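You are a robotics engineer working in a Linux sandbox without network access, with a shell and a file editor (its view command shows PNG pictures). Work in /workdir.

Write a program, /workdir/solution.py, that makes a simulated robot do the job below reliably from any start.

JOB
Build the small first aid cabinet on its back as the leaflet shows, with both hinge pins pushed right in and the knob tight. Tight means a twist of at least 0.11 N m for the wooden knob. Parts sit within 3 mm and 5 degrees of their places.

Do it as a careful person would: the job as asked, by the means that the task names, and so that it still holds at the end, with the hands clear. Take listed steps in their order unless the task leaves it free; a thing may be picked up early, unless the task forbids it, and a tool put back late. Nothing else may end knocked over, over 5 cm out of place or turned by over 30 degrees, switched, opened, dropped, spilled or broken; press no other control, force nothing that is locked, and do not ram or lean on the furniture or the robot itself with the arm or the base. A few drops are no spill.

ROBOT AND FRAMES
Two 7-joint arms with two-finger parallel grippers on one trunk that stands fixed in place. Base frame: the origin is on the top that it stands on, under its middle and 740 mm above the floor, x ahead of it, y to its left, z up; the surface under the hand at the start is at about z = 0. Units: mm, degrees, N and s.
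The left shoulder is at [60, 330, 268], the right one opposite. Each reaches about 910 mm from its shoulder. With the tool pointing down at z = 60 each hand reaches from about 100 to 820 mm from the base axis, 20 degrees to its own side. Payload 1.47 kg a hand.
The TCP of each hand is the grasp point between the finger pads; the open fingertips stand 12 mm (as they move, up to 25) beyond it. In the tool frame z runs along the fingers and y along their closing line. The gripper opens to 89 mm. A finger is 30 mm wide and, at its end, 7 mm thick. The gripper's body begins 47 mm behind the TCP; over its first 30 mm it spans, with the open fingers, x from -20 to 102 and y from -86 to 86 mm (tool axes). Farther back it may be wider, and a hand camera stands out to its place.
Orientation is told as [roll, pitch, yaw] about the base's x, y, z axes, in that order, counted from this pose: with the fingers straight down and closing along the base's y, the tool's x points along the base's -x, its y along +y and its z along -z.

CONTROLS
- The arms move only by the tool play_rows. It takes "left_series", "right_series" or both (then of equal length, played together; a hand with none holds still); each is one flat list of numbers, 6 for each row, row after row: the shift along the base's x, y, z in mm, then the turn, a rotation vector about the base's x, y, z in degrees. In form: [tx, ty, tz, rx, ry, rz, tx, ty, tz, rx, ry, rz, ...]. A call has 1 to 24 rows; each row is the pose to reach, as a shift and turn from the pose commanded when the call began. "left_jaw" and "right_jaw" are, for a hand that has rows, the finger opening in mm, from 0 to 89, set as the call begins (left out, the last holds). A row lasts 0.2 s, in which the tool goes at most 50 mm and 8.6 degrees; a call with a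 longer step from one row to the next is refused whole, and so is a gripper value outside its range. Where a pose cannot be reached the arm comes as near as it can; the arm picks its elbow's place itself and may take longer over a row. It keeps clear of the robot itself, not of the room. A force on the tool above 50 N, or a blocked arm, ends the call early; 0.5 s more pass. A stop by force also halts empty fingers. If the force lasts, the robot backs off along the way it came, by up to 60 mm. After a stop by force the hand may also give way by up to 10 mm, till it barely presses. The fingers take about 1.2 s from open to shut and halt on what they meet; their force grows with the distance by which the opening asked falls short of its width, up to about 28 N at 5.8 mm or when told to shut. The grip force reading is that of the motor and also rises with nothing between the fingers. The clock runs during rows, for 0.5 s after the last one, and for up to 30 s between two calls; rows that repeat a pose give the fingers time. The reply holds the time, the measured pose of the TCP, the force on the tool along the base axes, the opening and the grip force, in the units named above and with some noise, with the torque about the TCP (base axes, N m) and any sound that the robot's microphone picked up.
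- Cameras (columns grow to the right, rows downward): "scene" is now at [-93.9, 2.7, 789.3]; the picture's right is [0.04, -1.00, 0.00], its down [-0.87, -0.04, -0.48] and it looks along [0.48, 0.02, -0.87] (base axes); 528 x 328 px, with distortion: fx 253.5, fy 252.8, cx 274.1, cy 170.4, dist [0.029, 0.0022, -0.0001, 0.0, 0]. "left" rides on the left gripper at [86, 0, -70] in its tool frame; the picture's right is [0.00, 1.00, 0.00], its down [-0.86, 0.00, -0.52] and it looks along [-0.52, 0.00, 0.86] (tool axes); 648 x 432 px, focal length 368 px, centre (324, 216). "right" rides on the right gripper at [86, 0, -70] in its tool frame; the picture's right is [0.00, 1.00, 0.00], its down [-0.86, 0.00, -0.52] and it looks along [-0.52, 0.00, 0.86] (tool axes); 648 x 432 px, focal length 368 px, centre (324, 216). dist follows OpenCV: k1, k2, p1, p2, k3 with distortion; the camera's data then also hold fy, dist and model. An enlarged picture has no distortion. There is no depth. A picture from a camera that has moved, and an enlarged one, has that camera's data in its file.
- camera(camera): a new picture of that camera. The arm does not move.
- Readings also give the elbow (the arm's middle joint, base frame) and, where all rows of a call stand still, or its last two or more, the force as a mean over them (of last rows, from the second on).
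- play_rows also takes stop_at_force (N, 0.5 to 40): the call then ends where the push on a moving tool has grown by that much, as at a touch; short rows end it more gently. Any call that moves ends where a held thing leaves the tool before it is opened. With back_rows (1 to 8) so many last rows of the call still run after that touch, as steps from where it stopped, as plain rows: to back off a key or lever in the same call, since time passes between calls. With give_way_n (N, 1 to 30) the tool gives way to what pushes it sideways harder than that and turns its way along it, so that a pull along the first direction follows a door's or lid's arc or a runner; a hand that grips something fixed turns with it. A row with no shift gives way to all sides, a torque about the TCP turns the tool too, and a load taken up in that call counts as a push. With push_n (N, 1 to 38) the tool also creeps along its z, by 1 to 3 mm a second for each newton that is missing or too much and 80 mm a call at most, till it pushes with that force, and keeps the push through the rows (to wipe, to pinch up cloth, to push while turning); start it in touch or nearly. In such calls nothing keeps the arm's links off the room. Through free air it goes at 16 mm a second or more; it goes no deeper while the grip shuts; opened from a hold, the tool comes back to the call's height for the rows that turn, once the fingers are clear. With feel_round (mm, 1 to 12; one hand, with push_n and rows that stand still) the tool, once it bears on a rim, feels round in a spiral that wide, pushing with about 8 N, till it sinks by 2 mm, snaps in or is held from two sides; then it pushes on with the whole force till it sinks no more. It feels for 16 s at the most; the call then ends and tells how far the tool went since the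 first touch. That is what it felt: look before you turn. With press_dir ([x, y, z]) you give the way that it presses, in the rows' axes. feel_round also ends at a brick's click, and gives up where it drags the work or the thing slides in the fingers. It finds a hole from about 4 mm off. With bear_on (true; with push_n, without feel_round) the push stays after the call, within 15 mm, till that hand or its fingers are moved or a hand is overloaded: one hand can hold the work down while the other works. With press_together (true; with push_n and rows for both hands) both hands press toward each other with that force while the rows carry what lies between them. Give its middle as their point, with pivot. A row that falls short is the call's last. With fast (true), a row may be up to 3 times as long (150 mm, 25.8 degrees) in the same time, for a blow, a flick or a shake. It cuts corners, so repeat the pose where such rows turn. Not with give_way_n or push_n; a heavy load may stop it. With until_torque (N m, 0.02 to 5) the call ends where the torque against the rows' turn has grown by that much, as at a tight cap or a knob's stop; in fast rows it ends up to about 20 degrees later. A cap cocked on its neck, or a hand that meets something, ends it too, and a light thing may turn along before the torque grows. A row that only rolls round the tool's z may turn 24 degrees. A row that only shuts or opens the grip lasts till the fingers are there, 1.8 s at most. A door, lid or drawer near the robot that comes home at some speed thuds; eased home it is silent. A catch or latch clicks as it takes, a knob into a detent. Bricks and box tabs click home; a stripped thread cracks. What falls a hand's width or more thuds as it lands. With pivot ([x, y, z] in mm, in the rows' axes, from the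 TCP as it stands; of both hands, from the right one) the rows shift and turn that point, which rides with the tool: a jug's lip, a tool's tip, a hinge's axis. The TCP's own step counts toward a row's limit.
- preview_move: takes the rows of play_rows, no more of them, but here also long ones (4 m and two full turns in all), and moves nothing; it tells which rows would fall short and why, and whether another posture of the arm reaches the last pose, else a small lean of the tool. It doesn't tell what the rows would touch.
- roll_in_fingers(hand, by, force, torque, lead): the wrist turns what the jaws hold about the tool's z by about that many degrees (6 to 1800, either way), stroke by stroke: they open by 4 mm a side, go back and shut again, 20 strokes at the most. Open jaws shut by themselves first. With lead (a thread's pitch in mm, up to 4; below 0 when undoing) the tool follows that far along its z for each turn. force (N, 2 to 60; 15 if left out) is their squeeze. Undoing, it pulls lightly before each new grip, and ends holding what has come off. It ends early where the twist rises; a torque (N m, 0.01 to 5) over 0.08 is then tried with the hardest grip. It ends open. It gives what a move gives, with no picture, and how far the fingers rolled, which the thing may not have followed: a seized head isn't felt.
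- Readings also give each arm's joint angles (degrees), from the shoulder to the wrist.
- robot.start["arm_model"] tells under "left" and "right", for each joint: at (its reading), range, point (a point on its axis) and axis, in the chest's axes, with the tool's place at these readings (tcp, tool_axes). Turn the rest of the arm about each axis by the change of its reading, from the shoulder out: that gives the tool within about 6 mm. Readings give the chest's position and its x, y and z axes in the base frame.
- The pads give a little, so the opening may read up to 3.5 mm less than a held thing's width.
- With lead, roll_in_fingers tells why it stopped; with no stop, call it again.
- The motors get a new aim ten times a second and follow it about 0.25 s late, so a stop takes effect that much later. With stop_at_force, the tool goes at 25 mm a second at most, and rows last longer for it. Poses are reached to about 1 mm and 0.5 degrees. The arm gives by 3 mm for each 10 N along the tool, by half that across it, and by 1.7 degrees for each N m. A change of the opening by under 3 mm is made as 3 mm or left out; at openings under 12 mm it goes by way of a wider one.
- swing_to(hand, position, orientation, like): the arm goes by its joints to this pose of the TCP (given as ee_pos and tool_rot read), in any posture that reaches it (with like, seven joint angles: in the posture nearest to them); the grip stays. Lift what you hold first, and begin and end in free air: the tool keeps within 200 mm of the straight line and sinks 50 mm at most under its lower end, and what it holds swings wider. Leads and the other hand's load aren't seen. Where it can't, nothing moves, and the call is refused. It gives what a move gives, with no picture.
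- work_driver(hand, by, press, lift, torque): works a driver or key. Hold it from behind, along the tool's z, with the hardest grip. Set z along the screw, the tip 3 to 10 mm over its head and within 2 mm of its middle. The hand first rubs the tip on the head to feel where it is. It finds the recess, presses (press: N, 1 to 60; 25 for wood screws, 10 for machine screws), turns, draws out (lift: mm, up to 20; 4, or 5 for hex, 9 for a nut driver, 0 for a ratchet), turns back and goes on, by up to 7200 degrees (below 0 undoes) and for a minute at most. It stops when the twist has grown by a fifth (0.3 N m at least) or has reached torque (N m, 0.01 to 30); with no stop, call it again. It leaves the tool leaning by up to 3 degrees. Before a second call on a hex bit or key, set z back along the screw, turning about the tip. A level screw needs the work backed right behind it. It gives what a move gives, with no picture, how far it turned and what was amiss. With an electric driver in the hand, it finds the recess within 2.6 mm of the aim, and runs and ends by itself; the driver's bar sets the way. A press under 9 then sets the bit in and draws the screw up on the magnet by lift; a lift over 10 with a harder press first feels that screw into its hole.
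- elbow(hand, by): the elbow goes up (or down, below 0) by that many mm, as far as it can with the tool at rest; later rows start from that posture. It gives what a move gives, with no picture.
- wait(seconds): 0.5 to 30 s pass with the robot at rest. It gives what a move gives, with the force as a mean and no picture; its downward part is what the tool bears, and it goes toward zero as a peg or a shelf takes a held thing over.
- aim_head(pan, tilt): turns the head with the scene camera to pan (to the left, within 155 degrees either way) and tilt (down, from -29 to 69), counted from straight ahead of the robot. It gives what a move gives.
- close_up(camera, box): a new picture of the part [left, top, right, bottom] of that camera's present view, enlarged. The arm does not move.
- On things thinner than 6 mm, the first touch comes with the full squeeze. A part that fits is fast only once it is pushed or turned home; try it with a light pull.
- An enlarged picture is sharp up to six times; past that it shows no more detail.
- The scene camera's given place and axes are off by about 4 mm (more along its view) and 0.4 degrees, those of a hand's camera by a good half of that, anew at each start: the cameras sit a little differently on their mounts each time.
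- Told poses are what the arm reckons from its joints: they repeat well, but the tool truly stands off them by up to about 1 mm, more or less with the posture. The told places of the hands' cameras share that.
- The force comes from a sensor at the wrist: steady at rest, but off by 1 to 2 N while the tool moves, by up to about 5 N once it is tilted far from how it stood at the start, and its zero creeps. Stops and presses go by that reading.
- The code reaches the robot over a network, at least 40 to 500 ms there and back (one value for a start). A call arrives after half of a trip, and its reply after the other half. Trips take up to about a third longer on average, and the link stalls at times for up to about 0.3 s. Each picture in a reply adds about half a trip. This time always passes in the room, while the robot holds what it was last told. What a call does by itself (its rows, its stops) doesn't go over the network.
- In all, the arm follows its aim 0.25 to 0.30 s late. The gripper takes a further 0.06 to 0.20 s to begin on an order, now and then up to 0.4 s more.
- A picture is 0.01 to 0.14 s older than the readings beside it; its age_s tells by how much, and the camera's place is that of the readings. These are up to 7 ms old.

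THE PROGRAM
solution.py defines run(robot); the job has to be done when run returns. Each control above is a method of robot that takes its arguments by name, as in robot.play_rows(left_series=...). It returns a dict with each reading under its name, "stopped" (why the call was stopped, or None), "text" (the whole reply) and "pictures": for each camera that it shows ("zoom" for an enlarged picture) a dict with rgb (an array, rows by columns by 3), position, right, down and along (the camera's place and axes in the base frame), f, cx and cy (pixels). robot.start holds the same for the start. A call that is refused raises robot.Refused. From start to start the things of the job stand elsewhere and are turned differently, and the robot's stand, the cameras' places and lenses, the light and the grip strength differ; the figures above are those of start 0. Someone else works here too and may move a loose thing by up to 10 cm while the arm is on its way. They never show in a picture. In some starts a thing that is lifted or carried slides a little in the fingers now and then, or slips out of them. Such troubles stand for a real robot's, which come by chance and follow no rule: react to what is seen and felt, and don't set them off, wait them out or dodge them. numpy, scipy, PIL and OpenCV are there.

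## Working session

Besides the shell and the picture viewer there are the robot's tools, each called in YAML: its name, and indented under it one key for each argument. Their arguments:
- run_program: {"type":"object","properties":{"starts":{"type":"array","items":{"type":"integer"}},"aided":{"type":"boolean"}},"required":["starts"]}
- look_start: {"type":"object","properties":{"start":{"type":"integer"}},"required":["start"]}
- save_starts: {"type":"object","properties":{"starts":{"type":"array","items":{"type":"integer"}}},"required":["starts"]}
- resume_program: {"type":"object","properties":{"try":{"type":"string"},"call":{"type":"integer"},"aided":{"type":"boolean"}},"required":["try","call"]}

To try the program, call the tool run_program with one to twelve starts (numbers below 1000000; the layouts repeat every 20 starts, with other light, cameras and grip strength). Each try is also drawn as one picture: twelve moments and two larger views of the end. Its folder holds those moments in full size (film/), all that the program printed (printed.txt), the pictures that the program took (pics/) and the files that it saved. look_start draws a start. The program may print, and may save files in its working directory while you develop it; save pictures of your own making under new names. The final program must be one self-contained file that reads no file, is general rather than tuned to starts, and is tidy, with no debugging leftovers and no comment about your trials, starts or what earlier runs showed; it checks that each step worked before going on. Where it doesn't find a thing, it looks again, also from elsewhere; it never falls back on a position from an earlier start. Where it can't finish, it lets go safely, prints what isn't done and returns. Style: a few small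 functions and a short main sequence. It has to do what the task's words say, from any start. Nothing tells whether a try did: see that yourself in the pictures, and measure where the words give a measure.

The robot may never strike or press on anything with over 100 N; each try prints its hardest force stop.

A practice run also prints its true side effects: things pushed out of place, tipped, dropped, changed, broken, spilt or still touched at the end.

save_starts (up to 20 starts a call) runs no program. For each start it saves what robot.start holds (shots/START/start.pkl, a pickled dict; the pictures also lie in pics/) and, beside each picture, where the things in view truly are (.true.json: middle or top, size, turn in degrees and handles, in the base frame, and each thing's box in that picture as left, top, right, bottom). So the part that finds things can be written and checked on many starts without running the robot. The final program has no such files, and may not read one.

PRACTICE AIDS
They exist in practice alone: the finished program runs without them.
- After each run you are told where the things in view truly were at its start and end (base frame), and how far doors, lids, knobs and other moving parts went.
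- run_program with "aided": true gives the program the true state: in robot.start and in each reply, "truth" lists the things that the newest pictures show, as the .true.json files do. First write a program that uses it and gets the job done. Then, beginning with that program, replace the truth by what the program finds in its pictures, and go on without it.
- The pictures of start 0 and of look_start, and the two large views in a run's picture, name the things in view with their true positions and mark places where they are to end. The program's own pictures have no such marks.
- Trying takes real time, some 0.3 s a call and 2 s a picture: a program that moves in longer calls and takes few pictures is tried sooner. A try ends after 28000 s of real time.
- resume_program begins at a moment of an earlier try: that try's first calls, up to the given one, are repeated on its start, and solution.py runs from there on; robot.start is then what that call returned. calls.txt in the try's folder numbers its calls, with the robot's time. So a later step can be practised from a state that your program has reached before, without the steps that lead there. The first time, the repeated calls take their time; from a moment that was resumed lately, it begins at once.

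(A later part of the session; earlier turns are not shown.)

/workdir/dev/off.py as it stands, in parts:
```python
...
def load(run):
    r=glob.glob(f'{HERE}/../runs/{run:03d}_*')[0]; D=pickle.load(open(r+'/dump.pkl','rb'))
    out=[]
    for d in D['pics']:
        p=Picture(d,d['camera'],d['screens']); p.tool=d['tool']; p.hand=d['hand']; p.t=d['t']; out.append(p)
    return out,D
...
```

run_program:
  starts: [60,70,61,67,72,79,71,63]
  aided: true

```text
start 60: the program ran to its end; ended at 1679 s after 826 calls; force stops 0; side effects: none; picture: runs/052_start60/film.png
truly, at the start (base frame, mm): cabinet back panel middle [387.0, 39.0, 6.0], turned -91.0 degrees; hinge side middle [363.0, 278.0, 47.0], turned -169.0 degrees; plain side middle [372.0, 228.0, 41.0], turned -169.0 degrees; end board middle [331.0, 444.0, 46.0], turned -79.0 degrees; grooved shelf middle [348.0, 358.0, 42.0], turned -79.0 degrees; end board middle [339.0, 401.0, 46.0], turned -79.0 degrees; grooved shelf middle [356.0, 314.0, 42.0], turned -79.0 degrees; divider middle [341.0, -396.0, 30.0], turned 6.0 degrees; guard rail middle [178.0, 117.0, 6.0], turned -2.0 degrees; guard rail middle [135.0, -24.0, 6.0], turned -3.0 degrees; guard rail middle [265.0, 73.0, 6.0], turned -1.0 degrees; glazed cabinet door middle [360.0, -238.0, 30.0], turned 180.0 degrees; hinge pin middle [202.0, -409.0, 13.0], turned -84.0 degrees; hinge pin middle [247.0, -405.0, 13.0], turned -84.0 degrees; wooden knob middle [587.0, -291.0, 15.0], turned -122.0 degrees; leaflet middle [629.0, 20.0, 133.0], turned -90.0 degrees
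truly, at the end (base frame, mm): cabinet back panel middle [387.0, 39.0, 6.0], turned -91.0 degrees; hinge side middle [297.0, 40.0, 46.0], turned -91.0 degrees; plain side middle [470.0, 38.0, 40.0], turned 89.0 degrees; end board middle [385.0, -87.0, 45.0], turned -91.0 degrees; grooved shelf middle [386.0, -3.0, 41.0], turned 89.0 degrees; end board middle [389.0, 165.0, 45.0], turned -91.0 degrees; grooved shelf middle [388.0, 81.0, 41.0], turned -91.0 degrees; divider middle [387.0, 39.0, 37.0], turned 89.0 degrees; guard rail middle [387.0, 55.0, 72.0], turned 89.0 degrees; guard rail middle [389.0, 139.0, 72.0], turned -91.0 degrees; guard rail middle [386.0, -29.0, 72.0], turned 89.0 degrees; glazed cabinet door middle [379.0, 39.0, 90.0], turned -91.0 degrees; wooden knob middle [457.0, 38.0, 105.0], turned -31.0 degrees; red knob middle [305.0, 565.0, 16.0], turned -90.0 degrees; pin block middle [287.0, -401.0, 8.0], turned -85.0 degrees; short glazing bead middle [415.0, 560.0, 9.0], turned -90.0 degrees
983 TROUBLE no hand can bring the rail from where it lies
end 1678.8 143 pics

start 70: the program ran to its end; ended at 1538 s after 788 calls; force stops 0; side effects: none; picture: runs/052_start70/film.png
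truly, at the start (base frame, mm): cabinet back panel middle [385.0, 20.0, 6.0], turned -90.0 degrees; hinge side middle [365.0, 252.0, 47.0], turned 180.0 degrees; plain side middle [365.0, 201.0, 41.0], turned 180.0 degrees; end board middle [366.0, 421.0, 46.0], turned -90.0 degrees; grooved shelf middle [365.0, 333.0, 42.0], turned -90.0 degrees; end board middle [365.0, 377.0, 46.0], turned -90.0 degrees; grooved shelf middle [365.0, 289.0, 42.0], turned -90.0 degrees; divider middle [355.0, -451.0, 30.0], turned -28.0 degrees; guard rail middle [191.0, 158.0, 6.0], turned -6.0 degrees; guard rail middle [156.0, -40.0, 6.0], turned 22.0 degrees; guard rail middle [224.0, -36.0, 6.0], turned -4.0 degrees; glazed cabinet door middle [360.0, -238.0, 30.0], turned 180.0 degrees; hinge pin middle [231.0, -386.0, 13.0], turned -118.0 degrees; hinge pin middle [271.0, -407.0, 13.0], turned -118.0 degrees; wooden knob middle [577.0, -288.0, 15.0], turned -128.0 degrees; leaflet middle [622.0, 19.0, 133.0], turned -90.0 degrees
truly, at the end (base frame, mm): cabinet back panel middle [385.0, 20.0, 6.0], turned -90.0 degrees; hinge side middle [295.0, 21.0, 46.0], turned -90.0 degrees; plain side middle [468.0, 21.0, 40.0], turned 90.0 degrees; end board middle [386.0, -105.0, 45.0], turned -90.0 degrees; grooved shelf middle [386.0, -22.0, 41.0], turned 90.0 degrees; end board middle [386.0, 146.0, 45.0], turned -90.0 degrees; grooved shelf middle [386.0, 63.0, 41.0], turned -90.0 degrees; divider middle [385.0, 21.0, 37.0], turned 90.0 degrees; guard rail middle [385.0, 37.0, 72.0], turned 90.0 degrees; guard rail middle [385.0, 121.0, 72.0], turned -90.0 degrees; guard rail middle [385.0, -47.0, 72.0], turned -90.0 degrees; glazed cabinet door middle [378.0, 20.0,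 90.0], turned -90.0 degrees; wooden knob middle [456.0, 20.0, 105.0], turned -36.0 degrees; red knob middle [305.0, 565.0, 16.0], turned -90.0 degrees; pin block middle [306.0, -426.0, 8.0], turned -118.0 degrees; short glazing bead middle [415.0, 560.0, 9.0], turned -90.0 degrees
end 1536.5 141 pics

start 61: the program ran to its end; ended at 1758 s after 866 calls; force stops 0; side effects: none; picture: runs/052_start61/film.png
truly, at the start (base frame, mm): cabinet back panel middle [404.0, -43.0, 6.0], turned -89.0 degrees; hinge side middle [305.0, 206.0, 47.0], turned 166.0 degrees; plain side middle [293.0, 157.0, 41.0], turned 166.0 degrees; end board middle [346.0, 370.0, 46.0], turned -104.0 degrees; grooved shelf middle [325.0, 285.0, 42.0], turned -104.0 degrees; end board middle [336.0, 327.0, 46.0], turned -104.0 degrees; grooved shelf middle [314.0, 242.0, 42.0], turned -104.0 degrees; divider middle [329.0, -496.0, 30.0], turned 13.0 degrees; guard rail middle [149.0, 13.0, 6.0], turned -9.0 degrees; guard rail middle [154.0, -185.0, 6.0], turned -1.0 degrees; guard rail middle [263.0, -50.0, 6.0], turned 12.0 degrees; glazed cabinet door middle [367.0, -316.0, 30.0], turned -178.0 degrees; wooden knob middle [495.0, -521.0, 15.0], turned -89.0 degrees; door rest middle [367.0, -323.0, 9.0], turned 2.0 degrees; leaflet middle [629.0, -80.0, 133.0], turned -90.0 degrees; board stand middle [320.0, 263.0, 15.0], turned -104.0 degrees
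truly, at the end (base frame, mm): cabinet back panel middle [403.0, -47.0, 6.0], turned -88.0 degrees; hinge side middle [314.0, -51.0, 46.0], turned -87.0 degrees; plain side middle [487.0, -44.0, 40.0], turned 92.0 degrees; end board middle [409.0, -173.0, 45.0], turned -87.0 degrees; grooved shelf middle [406.0, -89.0, 41.0], turned 93.0 degrees; end board middle [399.0, 79.0, 45.0], turned -87.0 degrees; grooved shelf middle [402.0, -5.0, 41.0], turned -87.0 degrees; divider middle [404.0, -47.0, 37.0], turned 92.0 degrees; guard rail middle [399.0, 53.0, 72.0], turned 93.0 degrees; guard rail middle [403.0, -31.0, 72.0], turned -87.0 degrees; guard rail middle [406.0, -115.0, 72.0], turned -87.0 degrees; glazed cabinet door middle [397.0, -46.0, 90.0], turned -87.0 degrees; wooden knob middle [475.0, -42.0, 105.0], turned 9.0 degrees; red knob middle [305.0, 465.0, 16.0], turned -90.0 degrees; pin block middle [275.0, -508.0, 8.0], turned -77.0 degrees; long glazing bead middle [380.0, 550.0, 9.0], turned 0.0 degrees
652 TROUBLE the divider is not where it was seen
995 TROUBLE no hand can bring the rail from where it lies
end 1756.4 161 pics

start 67: the program ran to its end; ended at 1670 s after 869 calls; force stops 0; side effects: none; picture: runs/052_start67/film.png
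truly, at the start (base frame, mm): cabinet back panel middle [394.0, 38.0, 6.0], turned -86.0 degrees; hinge side middle [363.0, 300.0, 47.0], turned -166.0 degrees; plain side middle [375.0, 251.0, 41.0], turned -166.0 degrees; end board middle [323.0, 464.0, 46.0], turned -76.0 degrees; grooved shelf middle [343.0, 379.0, 42.0], turned -76.0 degrees; end board middle [333.0, 421.0, 46.0], turned -76.0 degrees; grooved shelf middle [354.0, 336.0, 42.0], turned -76.0 degrees; divider middle [350.0, -406.0, 30.0], turned 3.0 degrees; guard rail middle [189.0, 129.0, 6.0], turned 5.0 degrees; guard rail middle [158.0, -84.0, 6.0], turned 17.0 degrees; guard rail middle [231.0, 46.0, 6.0], turned 5.0 degrees; glazed cabinet door middle [360.0, -238.0, 30.0], turned 180.0 degrees; hinge pin middle [210.0, -413.0, 13.0], turned -87.0 degrees; hinge pin middle [255.0, -411.0, 13.0], turned -87.0 degrees; wooden knob middle [574.0, -393.0, 15.0], turned -127.0 degrees; door rest middle [360.0, -245.0, 9.0], turned 0.0 degrees
truly, at the end (base frame, mm): cabinet back panel middle [393.0, 38.0, 6.0], turned -86.0 degrees; hinge side middle [303.0, 32.0, 46.0], turned -86.0 degrees; plain side middle [476.0, 44.0, 40.0], turned 94.0 degrees; end board middle [402.0, -88.0, 45.0], turned -86.0 degrees; grooved shelf middle [396.0, -4.0, 41.0], turned 94.0 degrees; end board middle [385.0, 164.0, 45.0], turned -86.0 degrees; grooved shelf middle [391.0, 80.0, 41.0], turned -86.0 degrees; divider middle [393.0, 39.0, 37.0], turned 94.0 degrees; guard rail middle [392.0, 54.0, 72.0], turned 94.0 degrees; guard rail middle [386.0, 138.0, 72.0], turned -86.0 degrees; guard rail middle [397.0, -29.0, 72.0], turned 94.0 degrees; glazed cabinet door middle [386.0, 38.0, 90.0], turned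 -86.0 degrees; hinge pin middle [288.0, 160.0, 84.0], turned 93.0 degrees; wooden knob middle [464.0, 43.0, 105.0], turned 149.0 degrees; red knob middle [305.0, 565.0, 16.0], turned -90.0 degrees; pin block middle [295.0, -409.0, 8.0], turned -87.0 degrees
984 TROUBLE the door does not lie flat
1236 TROUBLE the pin does not go right in
end 1669.0 150 pics

start 72: the program ran to its end; ended at 1716 s after 792 calls; force stops 0; side effects: none; picture: runs/052_start72/film.png
truly, at the start (base frame, mm): cabinet back panel middle [387.0, 22.0, 6.0], turned -87.0 degrees; hinge side middle [336.0, 304.0, 47.0], turned 170.0 degrees; plain side middle [327.0, 254.0, 41.0], turned 170.0 degrees; end board middle [366.0, 471.0, 46.0], turned -100.0 degrees; grooved shelf middle [350.0, 384.0, 42.0], turned -100.0 degrees; end board middle [358.0, 427.0, 46.0], turned -100.0 degrees; grooved shelf middle [343.0, 341.0, 42.0], turned -100.0 degrees; divider middle [344.0, -404.0, 30.0], turned 14.0 degrees; guard rail middle [165.0, 119.0, 6.0], turned -30.0 degrees; guard rail middle [197.0, -58.0, 6.0], turned 0.0 degrees; guard rail middle [239.0, 47.0, 6.0], turned -4.0 degrees; glazed cabinet door middle [360.0, -238.0, 30.0], turned 180.0 degrees; hinge pin middle [208.0, -438.0, 13.0], turned -76.0 degrees; hinge pin middle [252.0, -427.0, 13.0], turned -76.0 degrees; wooden knob middle [443.0, -435.0, 15.0], turned -120.0 degrees; board stand middle [347.0, 362.0, 15.0], turned -100.0 degrees
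truly, at the end (base frame, mm): cabinet back panel middle [386.0, 24.0, 6.0], turned -87.0 degrees; hinge side middle [297.0, 19.0, 46.0], turned -87.0 degrees; plain side middle [469.0, 29.0, 40.0], turned 93.0 degrees; end board middle [393.0, -101.0, 45.0], turned -87.0 degrees; grooved shelf middle [389.0, -18.0, 41.0], turned 93.0 degrees; end board middle [379.0, 150.0, 45.0], turned -87.0 degrees; grooved shelf middle [384.0, 66.0, 41.0], turned -87.0 degrees; divider middle [386.0, 24.0, 37.0], turned 93.0 degrees; guard rail middle [381.0, 124.0, 72.0], turned 93.0 degrees; guard rail middle [386.0, 41.0, 72.0], turned -87.0 degrees; guard rail middle [391.0, -43.0, 72.0], turned 93.0 degrees; glazed cabinet door middle [379.0, 24.0, 90.0], turned -86.0 degrees; wooden knob middle [457.0, 28.0, 105.0], turned -25.0 degrees; red knob middle [305.0, 565.0, 16.0], turned -90.0 degrees; pin block middle [290.0, -418.0, 8.0], turned -76.0 degrees; short glazing bead middle [415.0, 560.0, 9.0], turned -90.0 degrees
end 1716.1 140 pics

start 79: the program ran to its end; ended at 1849 s after 1033 calls; force stops 0; side effects: none; picture: runs/052_start79/film.png
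truly, at the start (base frame, mm): cabinet back panel middle [316.0, -19.0, 6.0], turned -90.0 degrees; hinge side middle [258.0, 239.0, 47.0], turned -172.0 degrees; plain side middle [265.0, 188.0, 41.0], turned -172.0 degrees; end board middle [234.0, 406.0, 46.0], turned -82.0 degrees; grooved shelf middle [246.0, 319.0, 42.0], turned -82.0 degrees; end board middle [240.0, 363.0, 46.0], turned -82.0 degrees; grooved shelf middle [253.0, 275.0, 42.0], turned -82.0 degrees; divider middle [320.0, -449.0, 30.0], turned -5.0 degrees; guard rail middle [99.0, 63.0, 6.0], turned 5.0 degrees; guard rail middle [126.0, -178.0, 6.0], turned 3.0 degrees; guard rail middle [170.0, -52.0, 6.0], turned 9.0 degrees; glazed cabinet door middle [313.0, -276.0, 30.0], turned 179.0 degrees; hinge pin middle [225.0, -440.0, 13.0], turned -95.0 degrees; wooden knob middle [497.0, -360.0, 15.0], turned -109.0 degrees; door rest middle [312.0, -283.0, 9.0], turned -1.0 degrees; leaflet middle [579.0, -30.0, 133.0], turned -90.0 degrees
truly, at the end (base frame, mm): cabinet back panel middle [314.0, -29.0, 6.0], turned -86.0 degrees; hinge side middle [224.0, -36.0, 46.0], turned -86.0 degrees; plain side middle [397.0, -24.0, 40.0], turned 94.0 degrees; end board middle [322.0, -155.0, 45.0], turned -86.0 degrees; grooved shelf middle [317.0, -71.0, 41.0], turned 94.0 degrees; end board middle [306.0, 97.0, 45.0], turned -86.0 degrees; grooved shelf middle [312.0, 13.0, 41.0], turned -86.0 degrees; divider middle [314.0, -29.0, 37.0], turned 94.0 degrees; guard rail middle [307.0, 71.0, 72.0], turned 94.0 degrees; guard rail middle [313.0, -13.0, 72.0], turned -86.0 degrees; guard rail middle [318.0, -97.0, 72.0], turned -86.0 degrees; glazed cabinet door middle [307.0, -31.0, 90.0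], turned -86.0 degrees; hinge pin middle [210.0, 92.0, 84.0], turned 95.0 degrees; wooden knob middle [385.0, -26.0, 105.0], turned -9.0 degrees; red knob middle [255.0, 515.0, 16.0], turned -90.0 degrees; short glazing bead middle [365.0, 510.0, 9.0], turned -90.0 degrees
714 TROUBLE the rail slipped out of the fingers
783 TROUBLE the rail is not where it was seen
1408 TROUBLE the pin does not go in
end 1849.2 185 pics

start 71: the program ran to its end; ended at 1803 s after 862 calls; force stops 0; side effects: none; picture: runs/052_start71/film.png
truly, at the start (base frame, mm): cabinet back panel middle [386.0, -49.0, 6.0], turned -95.0 degrees; hinge side middle [337.0, 201.0, 47.0], turned -167.0 degrees; plain side middle [348.0, 152.0, 41.0], turned -167.0 degrees; end board middle [300.0, 367.0, 46.0], turned -77.0 degrees; grooved shelf middle [319.0, 281.0, 42.0], turned -77.0 degrees; end board middle [310.0, 324.0, 46.0], turned -77.0 degrees; grooved shelf middle [329.0, 238.0, 42.0], turned -77.0 degrees; divider middle [241.0, -483.0, 30.0], turned 12.0 degrees; guard rail middle [191.0, 9.0, 6.0], turned 19.0 degrees; guard rail middle [162.0, -207.0, 6.0], turned -18.0 degrees; guard rail middle [250.0, -52.0, 6.0], turned 1.0 degrees; glazed cabinet door middle [366.0, -327.0, 30.0], turned 178.0 degrees; wooden knob middle [365.0, -497.0, 15.0], turned -84.0 degrees; door rest middle [366.0, -334.0, 9.0], turned -2.0 degrees; board stand middle [324.0, 259.0, 15.0], turned -77.0 degrees; leaflet middle [629.0, -80.0, 133.0], turned -90.0 degrees
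truly, at the end (base frame, mm): cabinet back panel middle [385.0, -49.0, 6.0], turned -95.0 degrees; hinge side middle [296.0, -42.0, 46.0], turned -95.0 degrees; plain side middle [468.0, -56.0, 40.0], turned 85.0 degrees; end board middle [375.0, -175.0, 45.0], turned -95.0 degrees; grooved shelf middle [382.0, -91.0, 41.0], turned 85.0 degrees; end board middle [396.0, 76.0, 45.0], turned -95.0 degrees; grooved shelf middle [389.0, -7.0, 41.0], turned -95.0 degrees; divider middle [385.0, -50.0, 37.0], turned 85.0 degrees; guard rail middle [387.0, -34.0, 72.0], turned 86.0 degrees; guard rail middle [394.0, 50.0, 72.0], turned -94.0 degrees; guard rail middle [380.0, -117.0, 72.0], turned -94.0 degrees; glazed cabinet door middle [378.0, -51.0, 90.0], turned -95.0 degrees; wooden knob middle [456.0, -58.0, 105.0], turned 10.0 degrees; red knob middle [305.0, 465.0, 16.0], turned -90.0 degrees; long glazing bead middle [380.0, 550.0, 9.0], turned 0.0 degrees; first aid sign middle [230.0, 540.0, 6.0], turned 180.0 degrees
990 TROUBLE no hand can bring the rail from where it lies
1076 TROUBLE no hand can bring the rail from where it lies
end 1802.8 150 pics

start 63: the program ran to its end; ended at 1864 s after 881 calls; force stops 0; side effects: none; picture: runs/052_start63/film.png
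truly, at the start (base frame, mm): cabinet back panel middle [373.0, 38.0, 6.0], turned -94.0 degrees; hinge side middle [284.0, 301.0, 47.0], turned 169.0 degrees; plain side middle [275.0, 251.0, 41.0], turned 169.0 degrees; end board middle [315.0, 468.0, 46.0], turned -101.0 degrees; grooved shelf middle [299.0, 381.0, 42.0], turned -101.0 degrees; end board middle [307.0, 424.0, 46.0], turned -101.0 degrees; grooved shelf middle [291.0, 338.0, 42.0], turned -101.0 degrees; divider middle [361.0, -428.0, 30.0], turned 5.0 degrees; guard rail middle [144.0, 46.0, 6.0], turned 16.0 degrees; guard rail middle [200.0, -75.0, 6.0], turned 0.0 degrees; guard rail middle [239.0, -36.0, 6.0], turned 3.0 degrees; glazed cabinet door middle [367.0, -247.0, 30.0], turned -176.0 degrees; wooden knob middle [505.0, -426.0, 15.0], turned -114.0 degrees; pin block middle [306.0, -433.0, 8.0], turned -85.0 degrees; board stand middle [295.0, 360.0, 15.0], turned -101.0 degrees; leaflet middle [626.0, 76.0, 133.0], turned -91.0 degrees
truly, at the end (base frame, mm): cabinet back panel middle [373.0, 40.0, 6.0], turned -95.0 degrees; hinge side middle [282.0, 47.0, 45.0], turned -95.0 degrees; plain side middle [456.0, 33.0, 40.0], turned 85.0 degrees; end board middle [363.0, -85.0, 45.0], turned -95.0 degrees; grooved shelf middle [370.0, -2.0, 41.0], turned 85.0 degrees; end board middle [383.0, 166.0, 45.0], turned -95.0 degrees; grooved shelf middle [376.0, 82.0, 41.0], turned -95.0 degrees; divider middle [373.0, 40.0, 37.0], turned 85.0 degrees; guard rail middle [381.0, 139.0, 72.0], turned 86.0 degrees; guard rail middle [374.0, 56.0, 72.0], turned -94.0 degrees; guard rail middle [368.0, -28.0, 72.0], turned -95.0 degrees; glazed cabinet door middle [364.0, 39.0, 90.0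], turned -95.0 degrees; wooden knob middle [441.0, 32.0, 105.0], turned 161.0 degrees; red knob middle [305.0, 565.0, 16.0], turned -90.0 degrees; pin block middle [306.0, -433.0, 8.0], turned -85.0 degrees; short glazing bead middle [415.0, 560.0, 9.0], turned -90.0 degrees
991 TROUBLE no hand can bring the rail from where it lies
1192 TROUBLE the door does not lie flat
end 1861.3 150 pics
```

```bash
cd /workdir/dev; python3 ok.py 52; for s in 60 70 61 67 72 79 71 63; do echo "== $s"; W=170 ./lg 52 $s 0 3000 "ROOM|TROUBLE|LEAFLET|no reach"| head -24; done
```

```text
052_start60 missing [] worst [('glazed cabinet door', [0.1, -1.0, 0.0]), ('wooden knob', [-0.2, -0.5, -0.0])] pins [0.3, -0.4] tilt 0
052_start61 missing [] worst [('wooden knob', [-1.5, 1.7, 0.0]), ('hinge pin', [-1.9, 1.2, -0.0])] pins [0.2, -1.9] tilt 0
052_start63 missing [] worst [('wooden knob', [2.2, -2.1, -0.0]), ('glazed cabinet door', [1.8, -1.9, -0.0])] pins [0.1, 0.2] tilt 2
052_start67 missing [] worst [('hinge pin', [-2.0, 2.1, -0.0]), ('end board', [-0.2, 2.1, -0.0])] pins [-0.2, -2.0] tilt 0
052_start70 missing [] worst [('hinge pin', [-1.6, 1.9, 0.0]), ('end board', [0.0, 1.8, -0.0])] pins [-0.6, -1.6] tilt 0
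052_start71 missing [] worst [('wooden knob', [2.7, 1.0, -0.0]), ('glazed cabinet door', [2.6, 0.2, -0.0])] pins [2.0, 0.5] tilt 0
052_start72 missing [] worst [('hinge pin', [-1.1, 1.8, 0.1]), ('guard rail', [-0.9, 1.0, 0.0])] pins [-0.7, -1.1] tilt 0
052_start79 missing [] worst [('wooden knob', [1.7, 0.6, -0.0]), ('glazed cabinet door', [1.6, -0.1, -0.0])] pins [0.9, 0.4] tilt 0
== 60
 20.0 LEAFLET [532 28 0]
 982.9 TROUBLE no hand can bring the rail from where it lies
 1441.1 ROOM right 1 8.0 [586. -271. 104. 0. 0. -90.]
== 70
 13.9 LEAFLET [516 12 0]
 612.2 ROOM right 86 29.4 [456. -156. 90. 0. 0. 180.]
 1180.2 no reach right [217.25 -413.03 33.03 0. 0. 62.87]
 1309.1 ROOM right 1 2.0 [577. -267. 104. 0. 0. -90.]
== 61
 15.9 LEAFLET [528 -76 0]
 644.3 ROOM right 81 19.7 [478. -217. 90. 0. 0. -179.]
 652.4 TROUBLE the divider is not where it was seen
 681.0 ROOM right 82 18.0 [481. -216. 91. 0. 0. -179.]
 877.3 no reach right [155.53 -183.09 26.51 0. 0. -90.84]
 877.3 no reach right [155.53 -183.09 26.51 0. 0. -90.84]
 877.3 no reach right [155.53 -183.09 26.51 0. 0. 89.16]
 877.3 no reach right [155.53 -183.09 26.51 0. 0. 89.16]
 995.4 TROUBLE no hand can bring the rail from where it lies
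 1517.6 ROOM right 94 27.2 [489. -326. 64. 0. 0. 93.]
== 67
 14.7 LEAFLET [532 36 0]
 583.4 ROOM right 81 24.3 [476. -132. 90. 0. 0. -176.]
 983.9 TROUBLE the door does not lie flat
 1153.5 TROUBLE the fingers met something beside the hinge pin
 1153.5 no reach right [211.3 -443.85 33.04 0. 0. -89.16]
 1236.2 TROUBLE the pin does not go right in
== 72
 14.3 LEAFLET [528 76 0]
 734.0 ROOM right 79 28.6 [470. -148. 89. 0. 0. -176.]
== 79
 14.8 LEAFLET [468 -28 0]
 713.6 TROUBLE the rail slipped out of the fingers
 738.9 no reach right [96.17 167.08 362.87 0. 6. -90.]
 777.6 TROUBLE the fingers met something beside the rail
 783.2 TROUBLE the rail is not where it was seen
 819.5 no reach right [92.25 -32.12 26.53 0. 0. -85.43]
 819.5 no reach right [92.25 -32.12 26.53 0. 0. -85.43]
 819.5 no reach right [92.25 -32.12 26.53 0. 0. 94.57]
 819.5 no reach right [92.25 -32.12 26.53 0. 0. 94.57]
 819.5 no reach right [91.91 -27.8 28.76 0. -10. -85.43]
 819.5 no reach right [91.91 -27.8 28.76 0. -10. -85.43]
 819.5 no reach right [91.91 -27.8 28.76 0. 10. 94.57]
 819.5 no reach right [91.91 -27.8 28.76 0. 10. 94.57]
 819.5 no reach right [92.6 -36.45 28.76 0. 10. -85.43]
 819.5 no reach right [92.6 -36.45 28.76 0. 10. -85.43]
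 819.5 no reach right [92.6 -36.45 28.76 0. -10. 94.57]
 819.5 no reach right [92.6 -36.45 28.76 0. -10. 94.57]
 819.5 no reach right [91.71 -25.26 29.7 0. -16. -85.43]
 819.5 no reach right [91.71 -25.26 29.7 0. -16. -85.43]
 819.5 no reach right [91.71 -25.26 29.7 0. 16. 94.57]
 819.5 no reach right [91.71 -25.26 29.7 0. 16. 94.57]
 819.5 no reach right [92.8 -38.99 29.7 0. 16. -85.43]
 819.5 no reach right [92.8 -38.99 29.7 0. 16. -85.43]
 819.5 no reach right [92.8 -38.99 29.7 0. -16. 94.57]
== 71
 15.5 LEAFLET [520 -76 0]
 769.1 no reach right [162.98 -207.22 26.51 0. 0. -108.13]
 769.1 no reach right [162.98 -207.22 26.51 0. 0. -108.13]
 769.1 no reach right [162.98 -207.22 26.51 0. 0. 71.87]
 769.1 no reach right [162.98 -207.22 26.51 0. 0. 71.87]
 989.8 TROUBLE no hand can bring the rail from where it lies
 1076.2 TROUBLE no hand can bring the rail from where it lies
 1290.2 no reach right [110.9 -542.82 33.03 0. 0. 102.63]
== 63
 21.2 LEAFLET [524 76 0]
 991.3 TROUBLE no hand can bring the rail from where it lies
 1192.0 TROUBLE the door does not lie flat
```

```bash
cd /workdir/dev; cat > /tmp/st.py <<'EOF'
import pickle,glob,sys,numpy as np,os
np.set_printoptions(precision=1,suppress=True,linewidth=200,sign=' ')
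rows=[]
for d in sorted(glob.glob('/workdir/runs/0[345]*_start*')):
    if not os.path.exists(d+'/dump.pkl'): continue
    try: D=pickle.load(open(d+'/dump.pkl','rb'))
    except Exception as e: continue
    if len(D['parts'])<15 or len(D['pics'])<100: continue
    F=[f for f in D['fits'] if f['who']=='refit']
    seq=[]
    for n,p in enumerate(D['pics']):
        t={x['name']:x for x in (p['truth'] or [])}
        f=[f for f in F if f['n']<=n]
        if not f or 'cabinet back panel' not in t or 'glazed cabinet door' not in t: continue
        R=f[-1]['T'][:3,:3]; c=np.array(t['cabinet back panel']['centre'])
        e=(t['glazed cabinet door']['centre']-c)@R-(0,-7,84)
        if np.linalg.norm(e)>8: continue
        k=(t['wooden knob']['centre']-c)@R-(0,70.5,99) if 'wooden knob' in t else np.full(3,99)
        h=t.get('hinge side')
        seq.append((n,e[:2],k[:2] if np.linalg.norm(k)<8 else None,h and h['tilt'],f[-1]['built']))
    if not seq: continue
    first=seq[0]; pre=[s for s in seq if s[4]<=14][-1]; last=seq[-1]
    if last[2] is None: continue
    print(d.split('/')[-1],'door first',first[1],'pre',pre[1],'last',last[1],round(np.linalg.norm(last[1]),1),'knob',last[2],round(np.linalg.norm(last[2]),1),'tilt',[s[3] for s in (first,pre,last)])
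    rows.append(np.r_[first[1],pre[1],last[1],last[2]])
r=np.array(rows); print(len(r),r.mean(0),r.std(0))
EOF
python3 /tmp/st.py
```

```text
031_start5 door first [ 1.  0.] pre [ 1.  0.] last [ 2.  -0.1] 2.0 knob [ 1.9  0.4] 2.0 tilt [0, 0, 0]
033_start10 door first [ 1.  1.] pre [ 2.1  1. ] last [ 2. -1.] 2.3 knob [ 2.4 -0.5] 2.5 tilt [0, 0, 0]
033_start19 door first [ 0.9 -1. ] pre [ 1.9 -0.9] last [ 0.9 -1. ] 1.3 knob [ 0.7 -1.5] 1.6 tilt [0, 0, 0]
033_start7 door first [ 1.6 -0.1] pre [ 0.6 -0.1] last [ 0.6 -0. ] 0.6 knob [ 0.4  0.6] 0.7 tilt [0, 0, 0]
035_start21 door first [ 1.9 -0.1] pre [ 0.8  0. ] last [ 0.8 -1. ] 1.3 knob [ 1.1 -0.5] 1.2 tilt [0, 0, 0]
035_start22 door first [ 0.9 -0.9] pre [ 1.8  0.2] last [ 1.7  1.1] 2.1 knob [ 1.3  1. ] 1.6 tilt [0, 0, 0]
035_start23 door first [ 0.6 -1. ] pre [ 0.5  0. ] last [ 1.5  0.1] 1.5 knob [ 1.  -0.3] 1.0 tilt [0, 0, 0]
035_start24 door first [ 2.2  0.1] pre [ 1.2  0.1] last [ 1.3  0.1] 1.3 knob [ 1.5 -0.4] 1.5 tilt [0, 0, 0]
035_start26 door first [-0.2 -0. ] pre [ 0.1  1. ] last [-0.1 -0.1] 0.1 knob [-0.1  0.4] 0.4 tilt [0, 0, 0]
035_start29 door first [ 0.8  0. ] pre [ 0.8 -1.1] last [ 1.8 -1. ] 2.1 knob [ 1.2 -1.5] 1.9 tilt [0, 0, 0]
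035_start8 door first [ 1.  1.] pre [-0.1  0. ] last [-0.1 -0. ] 0.1 knob [ 0.2 -0.5] 0.6 tilt [0, 0, 0]
040_start16 door first [ 0.8  0.1] pre [ 0.8  0. ] last [ 1.  -2.1] 2.3 knob [ 0.3 -2.3] 2.3 tilt [0, 0, 2]
040_start25 door first [ 1.1  0. ] pre [ 1.1  0. ] last [ 0.1  0. ] 0.1 knob [-0.1  0.5] 0.5 tilt [0, 0, 0]
040_start27 door first [ 1.5 -0.1] pre [ 0.5 -0. ] last [ 0.5 -0. ] 0.5 knob [ 0.9  0.6] 1.1 tilt [0, 0, 0]
040_start28 door first [ 0.1  3. ] pre [-0.  2.] last [ 0.  2.] 2.0 knob [-0.4  1.5] 1.6 tilt [0, 0, 0]
040_start29 door first [-0.2 -0. ] pre [-1.2  0. ] last [-1.2 -1. ] 1.6 knob [-0.8 -0.4] 0.9 tilt [0, 0, 0]
040_start30 door first [ 0.1  1. ] pre [ 0.1  0. ] last [ 0.1 -2.1] 2.1 knob [-0.7 -1.6] 1.7 tilt [0, 0, 0]
040_start33 door first [ 0.9  0.1] pre [ 0.8  1.1] last [ 0.9  0. ] 0.9 knob [ 0.7  1. ] 1.3 tilt [0, 0, 0]
043_start32 door first [ 1.7  1.9] pre [ 1.6 -0.1] last [ 1.5 -1. ] 1.9 knob [ 2.1 -0.4] 2.1 tilt [0, 0, 0]
043_start34 door first [ 1.  1.] pre [ 0.9 -0. ] last [ 1.  1.] 1.4 knob [ 1.4  1.5] 2.0 tilt [0, 0, 0]
043_start35 door first [ 0.3  0. ] pre [ 0.3  0.1] last [ 1.4 -0.9] 1.7 knob [ 1.9 -0.3] 1.9 tilt [0, 0, 0]
043_start36 door first [ 0.6  1.1] pre [ 1.6  0.1] last [ 1.7  0.1] 1.7 knob [ 0.8  0.8] 1.2 tilt [0, 0, 0]
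043_start37 door first [ 1.3  1. ] pre [ 0.2  0. ] last [-0.8 -0. ] 0.8 knob [-0.2  0.5] 0.6 tilt [0, 0, 0]
043_start38 door first [ 0.5  0. ] pre [ 0.5 -1. ] last [ 1.5  0.1] 1.5 knob [ 1.   0.8] 1.3 tilt [0, 0, 0]
043_start39 door first [ 0.9  0. ] pre [ 0.9 -0. ] last [ 1.9  1. ] 2.2 knob [ 2.   1.5] 2.5 tilt [0, 0, 0]
043_start40 door first [ 1.2  0.1] pre [ 1.1  1. ] last [ 1.2 -1.9] 2.3 knob [ 1.7 -1.4] 2.2 tilt [0, 0, 0]
043_start41 door first [-0.1  0. ] pre [-0.1  0. ] last [-0.2  0. ] 0.2 knob [-0.3  0.6] 0.6 tilt [0, 0, 0]
043_start42 door first [ 0.8  0.1] pre [ 1.7  0.2] last [ 0.9 -1. ] 1.3 knob [ 1.1 -1.1] 1.5 tilt [0, 0, 0]
045_start110 door first [ 0. -0.] pre [-0.1 -1. ] last [ 1.  -1.1] 1.5 knob [ 1.3 -0.6] 1.4 tilt [0, 0, 0]
045_start111 door first [ 0.6  0.1] pre [ 1.5  1.1] last [ 1.5  0.1] 1.5 knob [ 1.8  0.8] 2.0 tilt [0, 0, 0]
052_start60 door first [ 0.2  0. ] pre [ 0.1  0. ] last [ 0.1 -1. ] 1.0 knob [-0.2 -0.5] 0.5 tilt [0, 0, 0]
052_start61 door first [-0.2  0. ] pre [-0.4  1. ] last [-1.3  1.1] 1.7 knob [-1.5  1.7] 2.2 tilt [0, 0, 0]
052_start63 door first [ 1.5  0.1] pre [ 0.6  0. ] last [ 1.8 -1.9] 2.6 knob [ 2.2 -2.1] 3.0 tilt [0, 0, 2]
052_start67 door first [ 0.5 -0. ] pre [-0.5  0.1] last [-0.6  0. ] 0.6 knob [ 0.6  0.7] 0.9 tilt [0, 0, 0]
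052_start70 door first [ 1.  1.] pre [-1.  0.] last [-0.  0.] 0.1 knob [ 0.5  0.5] 0.7 tilt [0, 0, 0]
052_start71 door first [ 1.6  1.1] pre [ 1.6  0.1] last [ 2.6  0.2] 2.6 knob [ 2.7  1. ] 2.9 tilt [0, 0, 0]
052_start72 door first [ 0.6  0.9] pre [ 0.6 -0.1] last [-0.4 -0. ] 0.4 knob [ 0.5  0.6] 0.8 tilt [0, 0, 0]
052_start79 door first [ 0.9  0.1] pre [-0.5  0.1] last [ 1.6 -0.1] 1.6 knob [ 1.7  0.6] 1.8 tilt [0, 0, 0]
38 [ 0.8  0.3  0.6  0.1  0.8 -0.3  0.9  0.1] [ 0.6  0.7  0.8  0.6  1.   0.9  1.   1. ]
```

```bash
cd /workdir/dev; cat v.py res.py; ls ../runs/052_start63/pics | tail -5; W=200 ./lg 52 63 1700 1900 | tail -40
```

```text
from rv import *
# v.py run:start:n ... [k]
ims=[]; k=float(os.environ.get('K',1))
for a in sys.argv[1:]:
    run,s,n=a.split(':'); P,D=loadr(int(run),s); n=int(n); p=P[n]
    im=Image.fromarray(p.rgb.astype(np.uint8)).resize((int(648*k),int(432*k)),Image.BICUBIC)
    if not os.environ.get('RAW'):
      for f in D['fits']:
        if f['n']==n: im=overlay(p,shape_of(D,f),f['T'],f['screens'],k=k,im=im)
    ImageDraw.Draw(im).text((5,5),a,fill='yellow'); ims.append(im)
mont(ims,int(os.environ.get('C',3)))
# res.py RUN START PICN  -> state.py with restored(robot)
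import pickle,sys,numpy as np
run,start,n=map(int,sys.argv[1:4])
D=pickle.load(open(f'/workdir/runs/{run:03d}_start{start}/dump.pkl','rb'))
P=D['pics']; m={}
for p in P[:max(n+1,20)]: m[p['hand']]=(np.linalg.inv(p['tool'])@p['camera']).tolist()
F=[f for f in D['fits'] if f['n']<=n and f['who']=='refit'][-1]
T=F['T'].copy(); yaw=np.degrees(np.arctan2(T[1,0],T[0,0]))
built=[f for f in D['fits'] if f['n']<=n][-1]['built']
parts=[(s,p.tolist()) for s,p in D['parts'][:built]]
held=P[n]['held']
open('state.py','w').write(f'''
def restored(robot):
    hs=[]; LF=Leaflet()
    for name in ('left','right'):
        h=Hand.__new__(Hand); h.robot,h.name,h.side=robot,name,1 if name=='left' else -1
        h.shoulder=np.array([60,330*h.side]); h.reading=robot.start; h.mount=np.array({m}[name]); h.part=h.held=h.way=None; h.leaflet=LF; hs.append(h)
    c=Cabinet(); c.pose=pose({T[0,3]},{T[1,3]},{F['guess'][2,3]},{yaw}); c.parts=[(globals()[s],np.array(p)) for s,p in {parts}]
    hs[{int(P[n]['hand']=='right')}].held=np.array({None if held is None else held.tolist()})
    return hs[0],hs[1],c
''')
print(built,[s for s,_ in parts],P[n]['t'],P[n]['part'])
908_right.png
924_right.json
924_right.png
943_right.json
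943_right.png
 1748.4 ROLL None [440.7, 32.6, 130.7] 44.5 ['fingers rolled: 1000.0']
 1752.6 r n=17 goal [441.2 33.4 130.7 -0.2 0.2 175.6] err [-0.92 0.23 -0.1 -0. -0.2 -0.] F [0.4 1.3 -1.] M [-0.21 0.06 0.01] w 44.5 q7 52.7 
 1816.7 ROLL None [441.3, 34.1, 127.4] 44.1 ['fingers rolled: 1010.0']
 1821.1 r n=18 goal [441.2 33.4 127.4 -0.2 0.2 175.6] err [0.04 -0.5 -0.1 0.1 0.1 0.2] F [0.3 1.1 -0.6] M [-0.18 0.03 0.01] w 44.1 q7 51.9 
 1846.4 ROLL the twist at the wrist rose to the torque asked for [440.7, 34.1, 127.0] 44.1 ['fingers rolled: 136.0']
 1846.4 offset None [-0.55 0.29 -1.6 -0.01 -0.63 88.] fit_knob
 1847.8 r n=1 {'right_jaw': 52.1} goal [440.7 34.1 127. 0.4 0.6 -96.5] err [0.09 0.11 -0.1 -0. -0. 0.] F [0.6 1. -0.9] M [-0.16 0.09 0.01] w 52.1 q7 -32.6 
 1849.7 r n=6 goal [440.8 34. 186.9 0.4 0.6 -96.5] err [-0.21 0.08 0.2 -0. 0. 0.1] F [0.3 1.3 -0.9] M [-0.2 0.04 0.01] w 52.1 q7 -34.7 
 1849.7 >> check right knob
 1850.9 r n=1 {'right_jaw': 60.0} goal [440.9 34.2 187.1 0.4 0.6 -96.4] err [0. -0. -0.2 0. 0. -0.] F [0.7 1.2 -0.7] M [-0.18 0.09 0.01] w 60.0 q7 -34.7 
 1852.5 r n=4 goal [381.28 40.89 206.48 0.4 0.6 -96.4] err [0.78 0.12 0.53 0. -0.1 -0.1] F [0.7 1.1 -0.6] M [-0.17 0.09 0.] w 60.0 q7 -32.2 
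 1852.5 PIC 149 right [381.3 40.1 207. 0.4 0.5 -96.5]
 1852.5 FIT refit joined pic 149 moved [-0.51 -1.11 0.13 0. -0.02 -0.37] like 0.51 -> [369.98 40.28 12.05 0. -0.02 -94.87]
 1852.5 FIT check KNOB pic 149 moved [1.65 -2.8 -0.77 -0. -0.06 0.] like 0.98 -> [441.63 31.36 119.15 -0. -0.06 -4.87]
 1852.5 LIKE KNOB 149 0.98
 1858.7 r n=14 goal [310. -500. 300. 0. 0. -90.] err [-1.2 0.4 -0.4 0.1 -0.1 0.] F [0.9 1.3 -0.6] M [-0.21 0.12 0.] w 60.0 q7 -107.9 
 1861.3 r n=3 goal [310. -500. 300. 0. 0. -90.] err [0. 0.4 0.3 0.1 -0.1 0.] F [0.5 1.3 -0.6] M [-0.21 0.06 0.01] w 60.0 q7 -111.9 
```

```bash
cd /workdir/dev; cat rv.py; K=1.2 C=2 python3 v.py 52:63:149 52:71:149
```

```text
from off import *
def loadr(run,start=None):
    r=glob.glob(f'{HERE}/../runs/{run:03d}_start{"*" if start is None else start}')[0]; D=pickle.load(open(r+'/dump.pkl','rb'))
    files=sorted((f for f in glob.glob(r+'/pics/*.png') if not os.path.basename(f).startswith('000_')),key=lambda f:int(os.path.basename(f).split('_')[0]))
    files=files[len(files)-len(D['pics']):]
    class L:
        def __getitem__(s,i):
            d=dict(D['pics'][i]); d['rgb']=np.array(Image.open(files[i]).convert('RGB'))
            p=Picture(d,d['camera'],d['screens']); p.__dict__.update({k:d[k] for k in ('tool','hand','t','truth','held','part')}); p.n=i; return p
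        def __len__(s): return len(files)
    return L(),D
def shape_of(D,f):
    return joined([(globals()[s],p) for s,p in D['parts'][:f['built']]]) if f['shape']=='joined' else globals()[f['shape']]
def show(run,start,ns,cols=3,k=1.5,out='a'):
    P,D=loadr(run,start); ims=[]
    for n in ns:
        p=P[n]; im=Image.fromarray(p.rgb.astype(np.uint8)).resize((int(648*k),int(432*k)),Image.BICUBIC)
        for f in D['fits']:
            if f['n']==n: im=overlay(p,shape_of(D,f),f['T'],f['screens'],k=k,im=im)
        ImageDraw.Draw(im).text((5,5),str(n),fill='yellow'); ims.append(im)
    mont(ims,cols,out)
if __name__=='__main__':
    ns=[int(x) for x in sys.argv[3].split(',')]
    show(int(sys.argv[1]),sys.argv[2],ns,2 if len(ns)<5 else 3,1.4 if len(ns)<5 else 1)
```

View /workdir/pics/a.png

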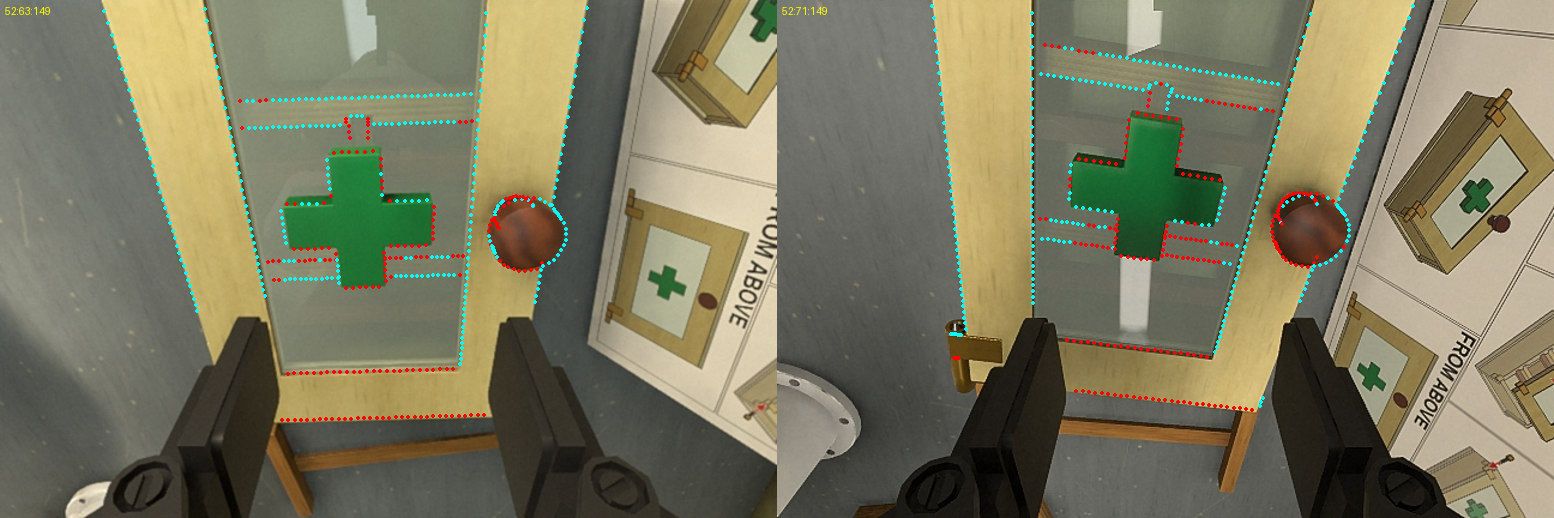

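```bash
cd /workdir/dev; W=190 ./lg 52 67 955 1000 | grep -v "slide"; echo; W=190 ./lg 52 63 1165 1200 | grep -v "slide"
```

```text
 956.8 r n=23 touch=4 goal [406.58 10.96 134.34 -0.04 0.33 -176.61] err [0.33 0.74 -0.44 0.44 -0.13 -0.09] F [0.3 -0.2 -3.1] M [0.04 0.04 0.04] w 66.0 q7 49.7 
 958.8 r n=7 touch=4 goal [411.78 39.95 134.35 0. 0.36 -176.27] err [-0.43 -0.12 0.75 -0. 0.24 0.07] F [0.8 0.2 -3.] M [-0.01 0.1 0.04] w 66.0 q7 53.5 
 963.9 r n=16 touch=4 goal [411.84 39.9 134.35 0. 0.36 -86.27] err [-0.08 0.37 0.55 -0.2 -0.16 -0.13] F [0.3 -0.1 -2.9] M [0.04 0.04 0.03] w 66.0 q7 -40.6 
 963.9 PIC 104 right [412.2 40. 135. -0.2 0.2 -86.4]
 963.9 INHAND door 104 [1.6 -6.2 -0.7] tilt 0
 963.9 FIT refit joined pic 104 moved [-1.37 -1.48 -0.06 -0. 0.01 0.33] like 0.23 -> [392.31 40.05 11.92 -0. 0.01 -85.94]
 963.9 offset door [1.46 1.77 26.65 -0.2 -0.16 -0.46] touch_down
 966.3 r n=3 goal [410.27 41.27 135. 0. 0.36 -85.94] err [0.35 -0.4 0.1 -0.2 -0.16 0.04] F [0.7 -0.2 -2.9] M [0.05 0.11 0.03] w 66.0 q7 -40.8 
 966.3 offset door [0.4 -0.46 26.75 -0.2 -0.16 0.04] touch_down
 970.5 r n=20 touch=5 goal [409.9 40.9 102.35 -0.2 0.2 -85.9] err [-0.42 0.1 7.15 -0. 0.1 0.] F [0.4 -0.1 -2.8] M [0.06 0.06 0.04] w 66.0 q7 -39.6 STOP18 by as much as was asked; the command
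 970.5 offset door [-0.03 -0.33 1.15 -0.2 -0.06 0.04] touch_down
 972.0 r n=4 touch=15 goal [410. 41.3 124.5 -0.2 0.3 -85.9] err [0.04 0.6 0.1 0. -0.1 -0.] F [0.8 0.1 -3.2] M [0.01 0.13 0.03] w 66.0 q7 -40.3 
 974.2 r n=8 goal [376.79 40.89 157.75 14.02 3.26 -85.13] err [-0.22 -1.2 0.45 0.17 0.36 0.04] F [0.5 -0.4 -2.6] M [0.07 0.1 0.05] w 66.0 q7 -31.5 
 976.4 r n=8 touch=3 goal [379.12 41.26 143.35 14.2 3.6 -85.] err [0.36 0.04 -0.03 -0.1 -0.1 0.02] F [-0.1 -0.4 -3.3] M [0.07 -0.01 0.04] w 66.0 q7 -29.7 
 978.2 r n=9 touch=2 goal [379.84 31.92 143.3 14.1 3.5 -85.] err [-5.11 0.93 -0.45 0.1 0.1 -0.02] F [0.6 0.1 -2.6] M [0. 0.12 0.04] w 66.0 q7 -30.5 STOP6 by as much as was asked; the command
 982.0 r n=18 touch=8 goal [392.31 40.1 110.5 0. 0.36 -85.94] err [-0.47 -5.4 14.5 6.6 -0.14 0.35] F [0.4 -0.9 -2.] M [0.19 0.13 0.05] w 66.0 q7 -33.6 STOP16 by as much as was asked; the com
 983.9 r n=5 touch=4 goal [386.9 40.1 121. 6.6 0.2 -85.6] err [-0.15 -0.32 2.35 -1.1 0. -0.] F [0.8 -0.6 -2.8] M [0.1 0.15 0.03] w 66.0 q7 -34.4 STOP5 by as much as was asked; the commanded 
 983.9 offset door [-0.59 -4.12 13.89 5.5 -0.14 0.31] fit_door
 983.9 TROUBLE the door does not lie flat
 986.1 r n=3 touch=15 goal [386.3 40.2 135.41 5.5 0.2 -85.6] err [0.08 -0.2 0.11 0.2 -0. 0.] F [0.6 0.3 -3.1] M [-0.03 0.1 0.02] w 66.0 q7 -35.4 
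 988.9 r n=6 touch=4 goal [411.84 39.9 135.5 0. 0.36 -86.27] err [-0. -0.04 -0.3 0.1 0.24 0.17] F [0. 0. -2.6] M [0.03 -0.01 0.03] w 66.0 q7 -40.8 
 994.8 r n=17 touch=4 goal [411.77 39.95 135.5 0. 0.36 -176.27] err [-0.42 0.08 -0.2 -0.2 -0.06 -0.13] F [0.5 -0.6 -2.8] M [0.1 0.07 0.03] w 66.0 q7 47.0 

 1169.5 r n=16 touch=4 goal [390.4 38.61 134.69 0. -0.36 -94.16] err [-0.61 0.16 -0.38 0.2 -0.04 -0.34] F [-0.4 0.5 -4.1] M [-0.09 -0.03 -0.01] w 65.9 q7 -24.4 
 1169.5 PIC 110 right [390.7 39. 134.4 0.2 -0.3 -94.6]
 1169.5 INHAND door 110 [0.2 -5.7 0.3] tilt 0
 1169.5 FIT refit joined pic 110 moved [-0.23 0.09 -0.04 0. 0. -0.15] like 0.21 -> [372.53 39.84 11.93 0. 0. -94.31]
 1169.5 offset door [-0.25 0.25 25.71 0.2 0.06 -0.29] touch_down
 1172.7 r n=3 goal [390.5 38.78 134.4 -0. -0.36 -94.31] err [-0.22 -0.02 -0.2 0.1 -0.04 0.21] F [0.2 0.7 -4.] M [-0.09 0.02 0.] w 65.9 q7 -30.0 
 1172.7 offset door [-0.21 0.02 25.51 0.1 -0.04 0.21] touch_down
 1177.0 r n=19 touch=5 goal [390.5 39. 102.69 0.1 -0.4 -94.1] err [-0.13 -0.4 6.01 -0. 0.1 -0.] F [0.1 0.6 -3.4] M [-0.14 -0.02 -0.01] w 65.9 q7 -28.4 STOP18 by as much as was asked; the com
 1177.0 offset door [-0.41 -0.4 0.01 0.1 0.06 0.21] touch_down
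 1178.6 r n=4 touch=15 goal [390.1 39.2 123.7 0.1 -0.3 -94.1] err [0.52 -0.26 -0.1 0. -0.1 0.] F [0.1 0.5 -3.8] M [-0.06 0. -0.02] w 65.9 q7 -29.4 
 1181.0 r n=8 goal [357.51 43.31 156.99 14.01 2.56 -93.67] err [0.28 0.43 0.02 -0.42 -0.04 0.08] F [0.2 0.7 -4.1] M [-0.09 0. -0.04] w 65.9 q7 -18.9 
 1183.4 r n=8 touch=3 goal [361.52 42.73 142.55 13.6 2.5 -93.6] err [-0.44 -0.42 -0.27 -0.1 -0. -0.] F [0.3 0.7 -3.9] M [-0.1 0.02 -0.04] w 65.9 q7 -16.8 
 1185.8 r n=9 touch=2 goal [360.52 34.23 142.2 13.5 2.5 -93.6] err [-2.92 0.5 -0.04 0.01 -0.05 -0.19] F [0.4 2.3 -3.4] M [-0.09 0.04 -0.16] w 65.9 q7 -17.9 STOP8 by as much as was asked; the
 1190.5 r n=18 touch=8 goal [372.42 38.33 109.7 -0. -0.36 -94.31] err [-0.15 -0.03 3.8 0.5 -0.04 0.31] F [-0.1 0.9 -2.7] M [0.02 0.1 0.] w 65.9 q7 -27.3 STOP18 by as much as was asked; the c
 1192.0 r n=5 touch=4 goal [372.4 38.5 109.5 0.5 -0.4 -94.] err [-0.18 0.12 4. 0.1 -0. -0.] F [0.3 0.6 -3.5] M [-0.14 0.01 -0.01] w 65.9 q7 -27.3 STOP4 by as much as was asked; the commanded
 1192.0 offset door [1.44 0.25 4.8 0.6 -0.04 0.31] fit_door
 1192.0 TROUBLE the door does not lie flat
 1194.9 r n=5 touch=15 goal [372.5 38.7 134.7 0.6 -0.4 -94.] err [-0.16 -0.62 -0.39 0. -0. -0.] F [0.1 0.5 -4.1] M [-0.06 0.02 -0.02] w 65.9 q7 -28.7 
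 1197.9 r n=5 touch=4 goal [390.4 38.61 134.7 0. -0.36 -94.16] err [-0.29 -0.02 -0.2 0.1 -0.14 0.26] F [-0.1 0.5 -3.8] M [-0.07 -0.02 -0.01] w 65.9 q7 -29.9 
```

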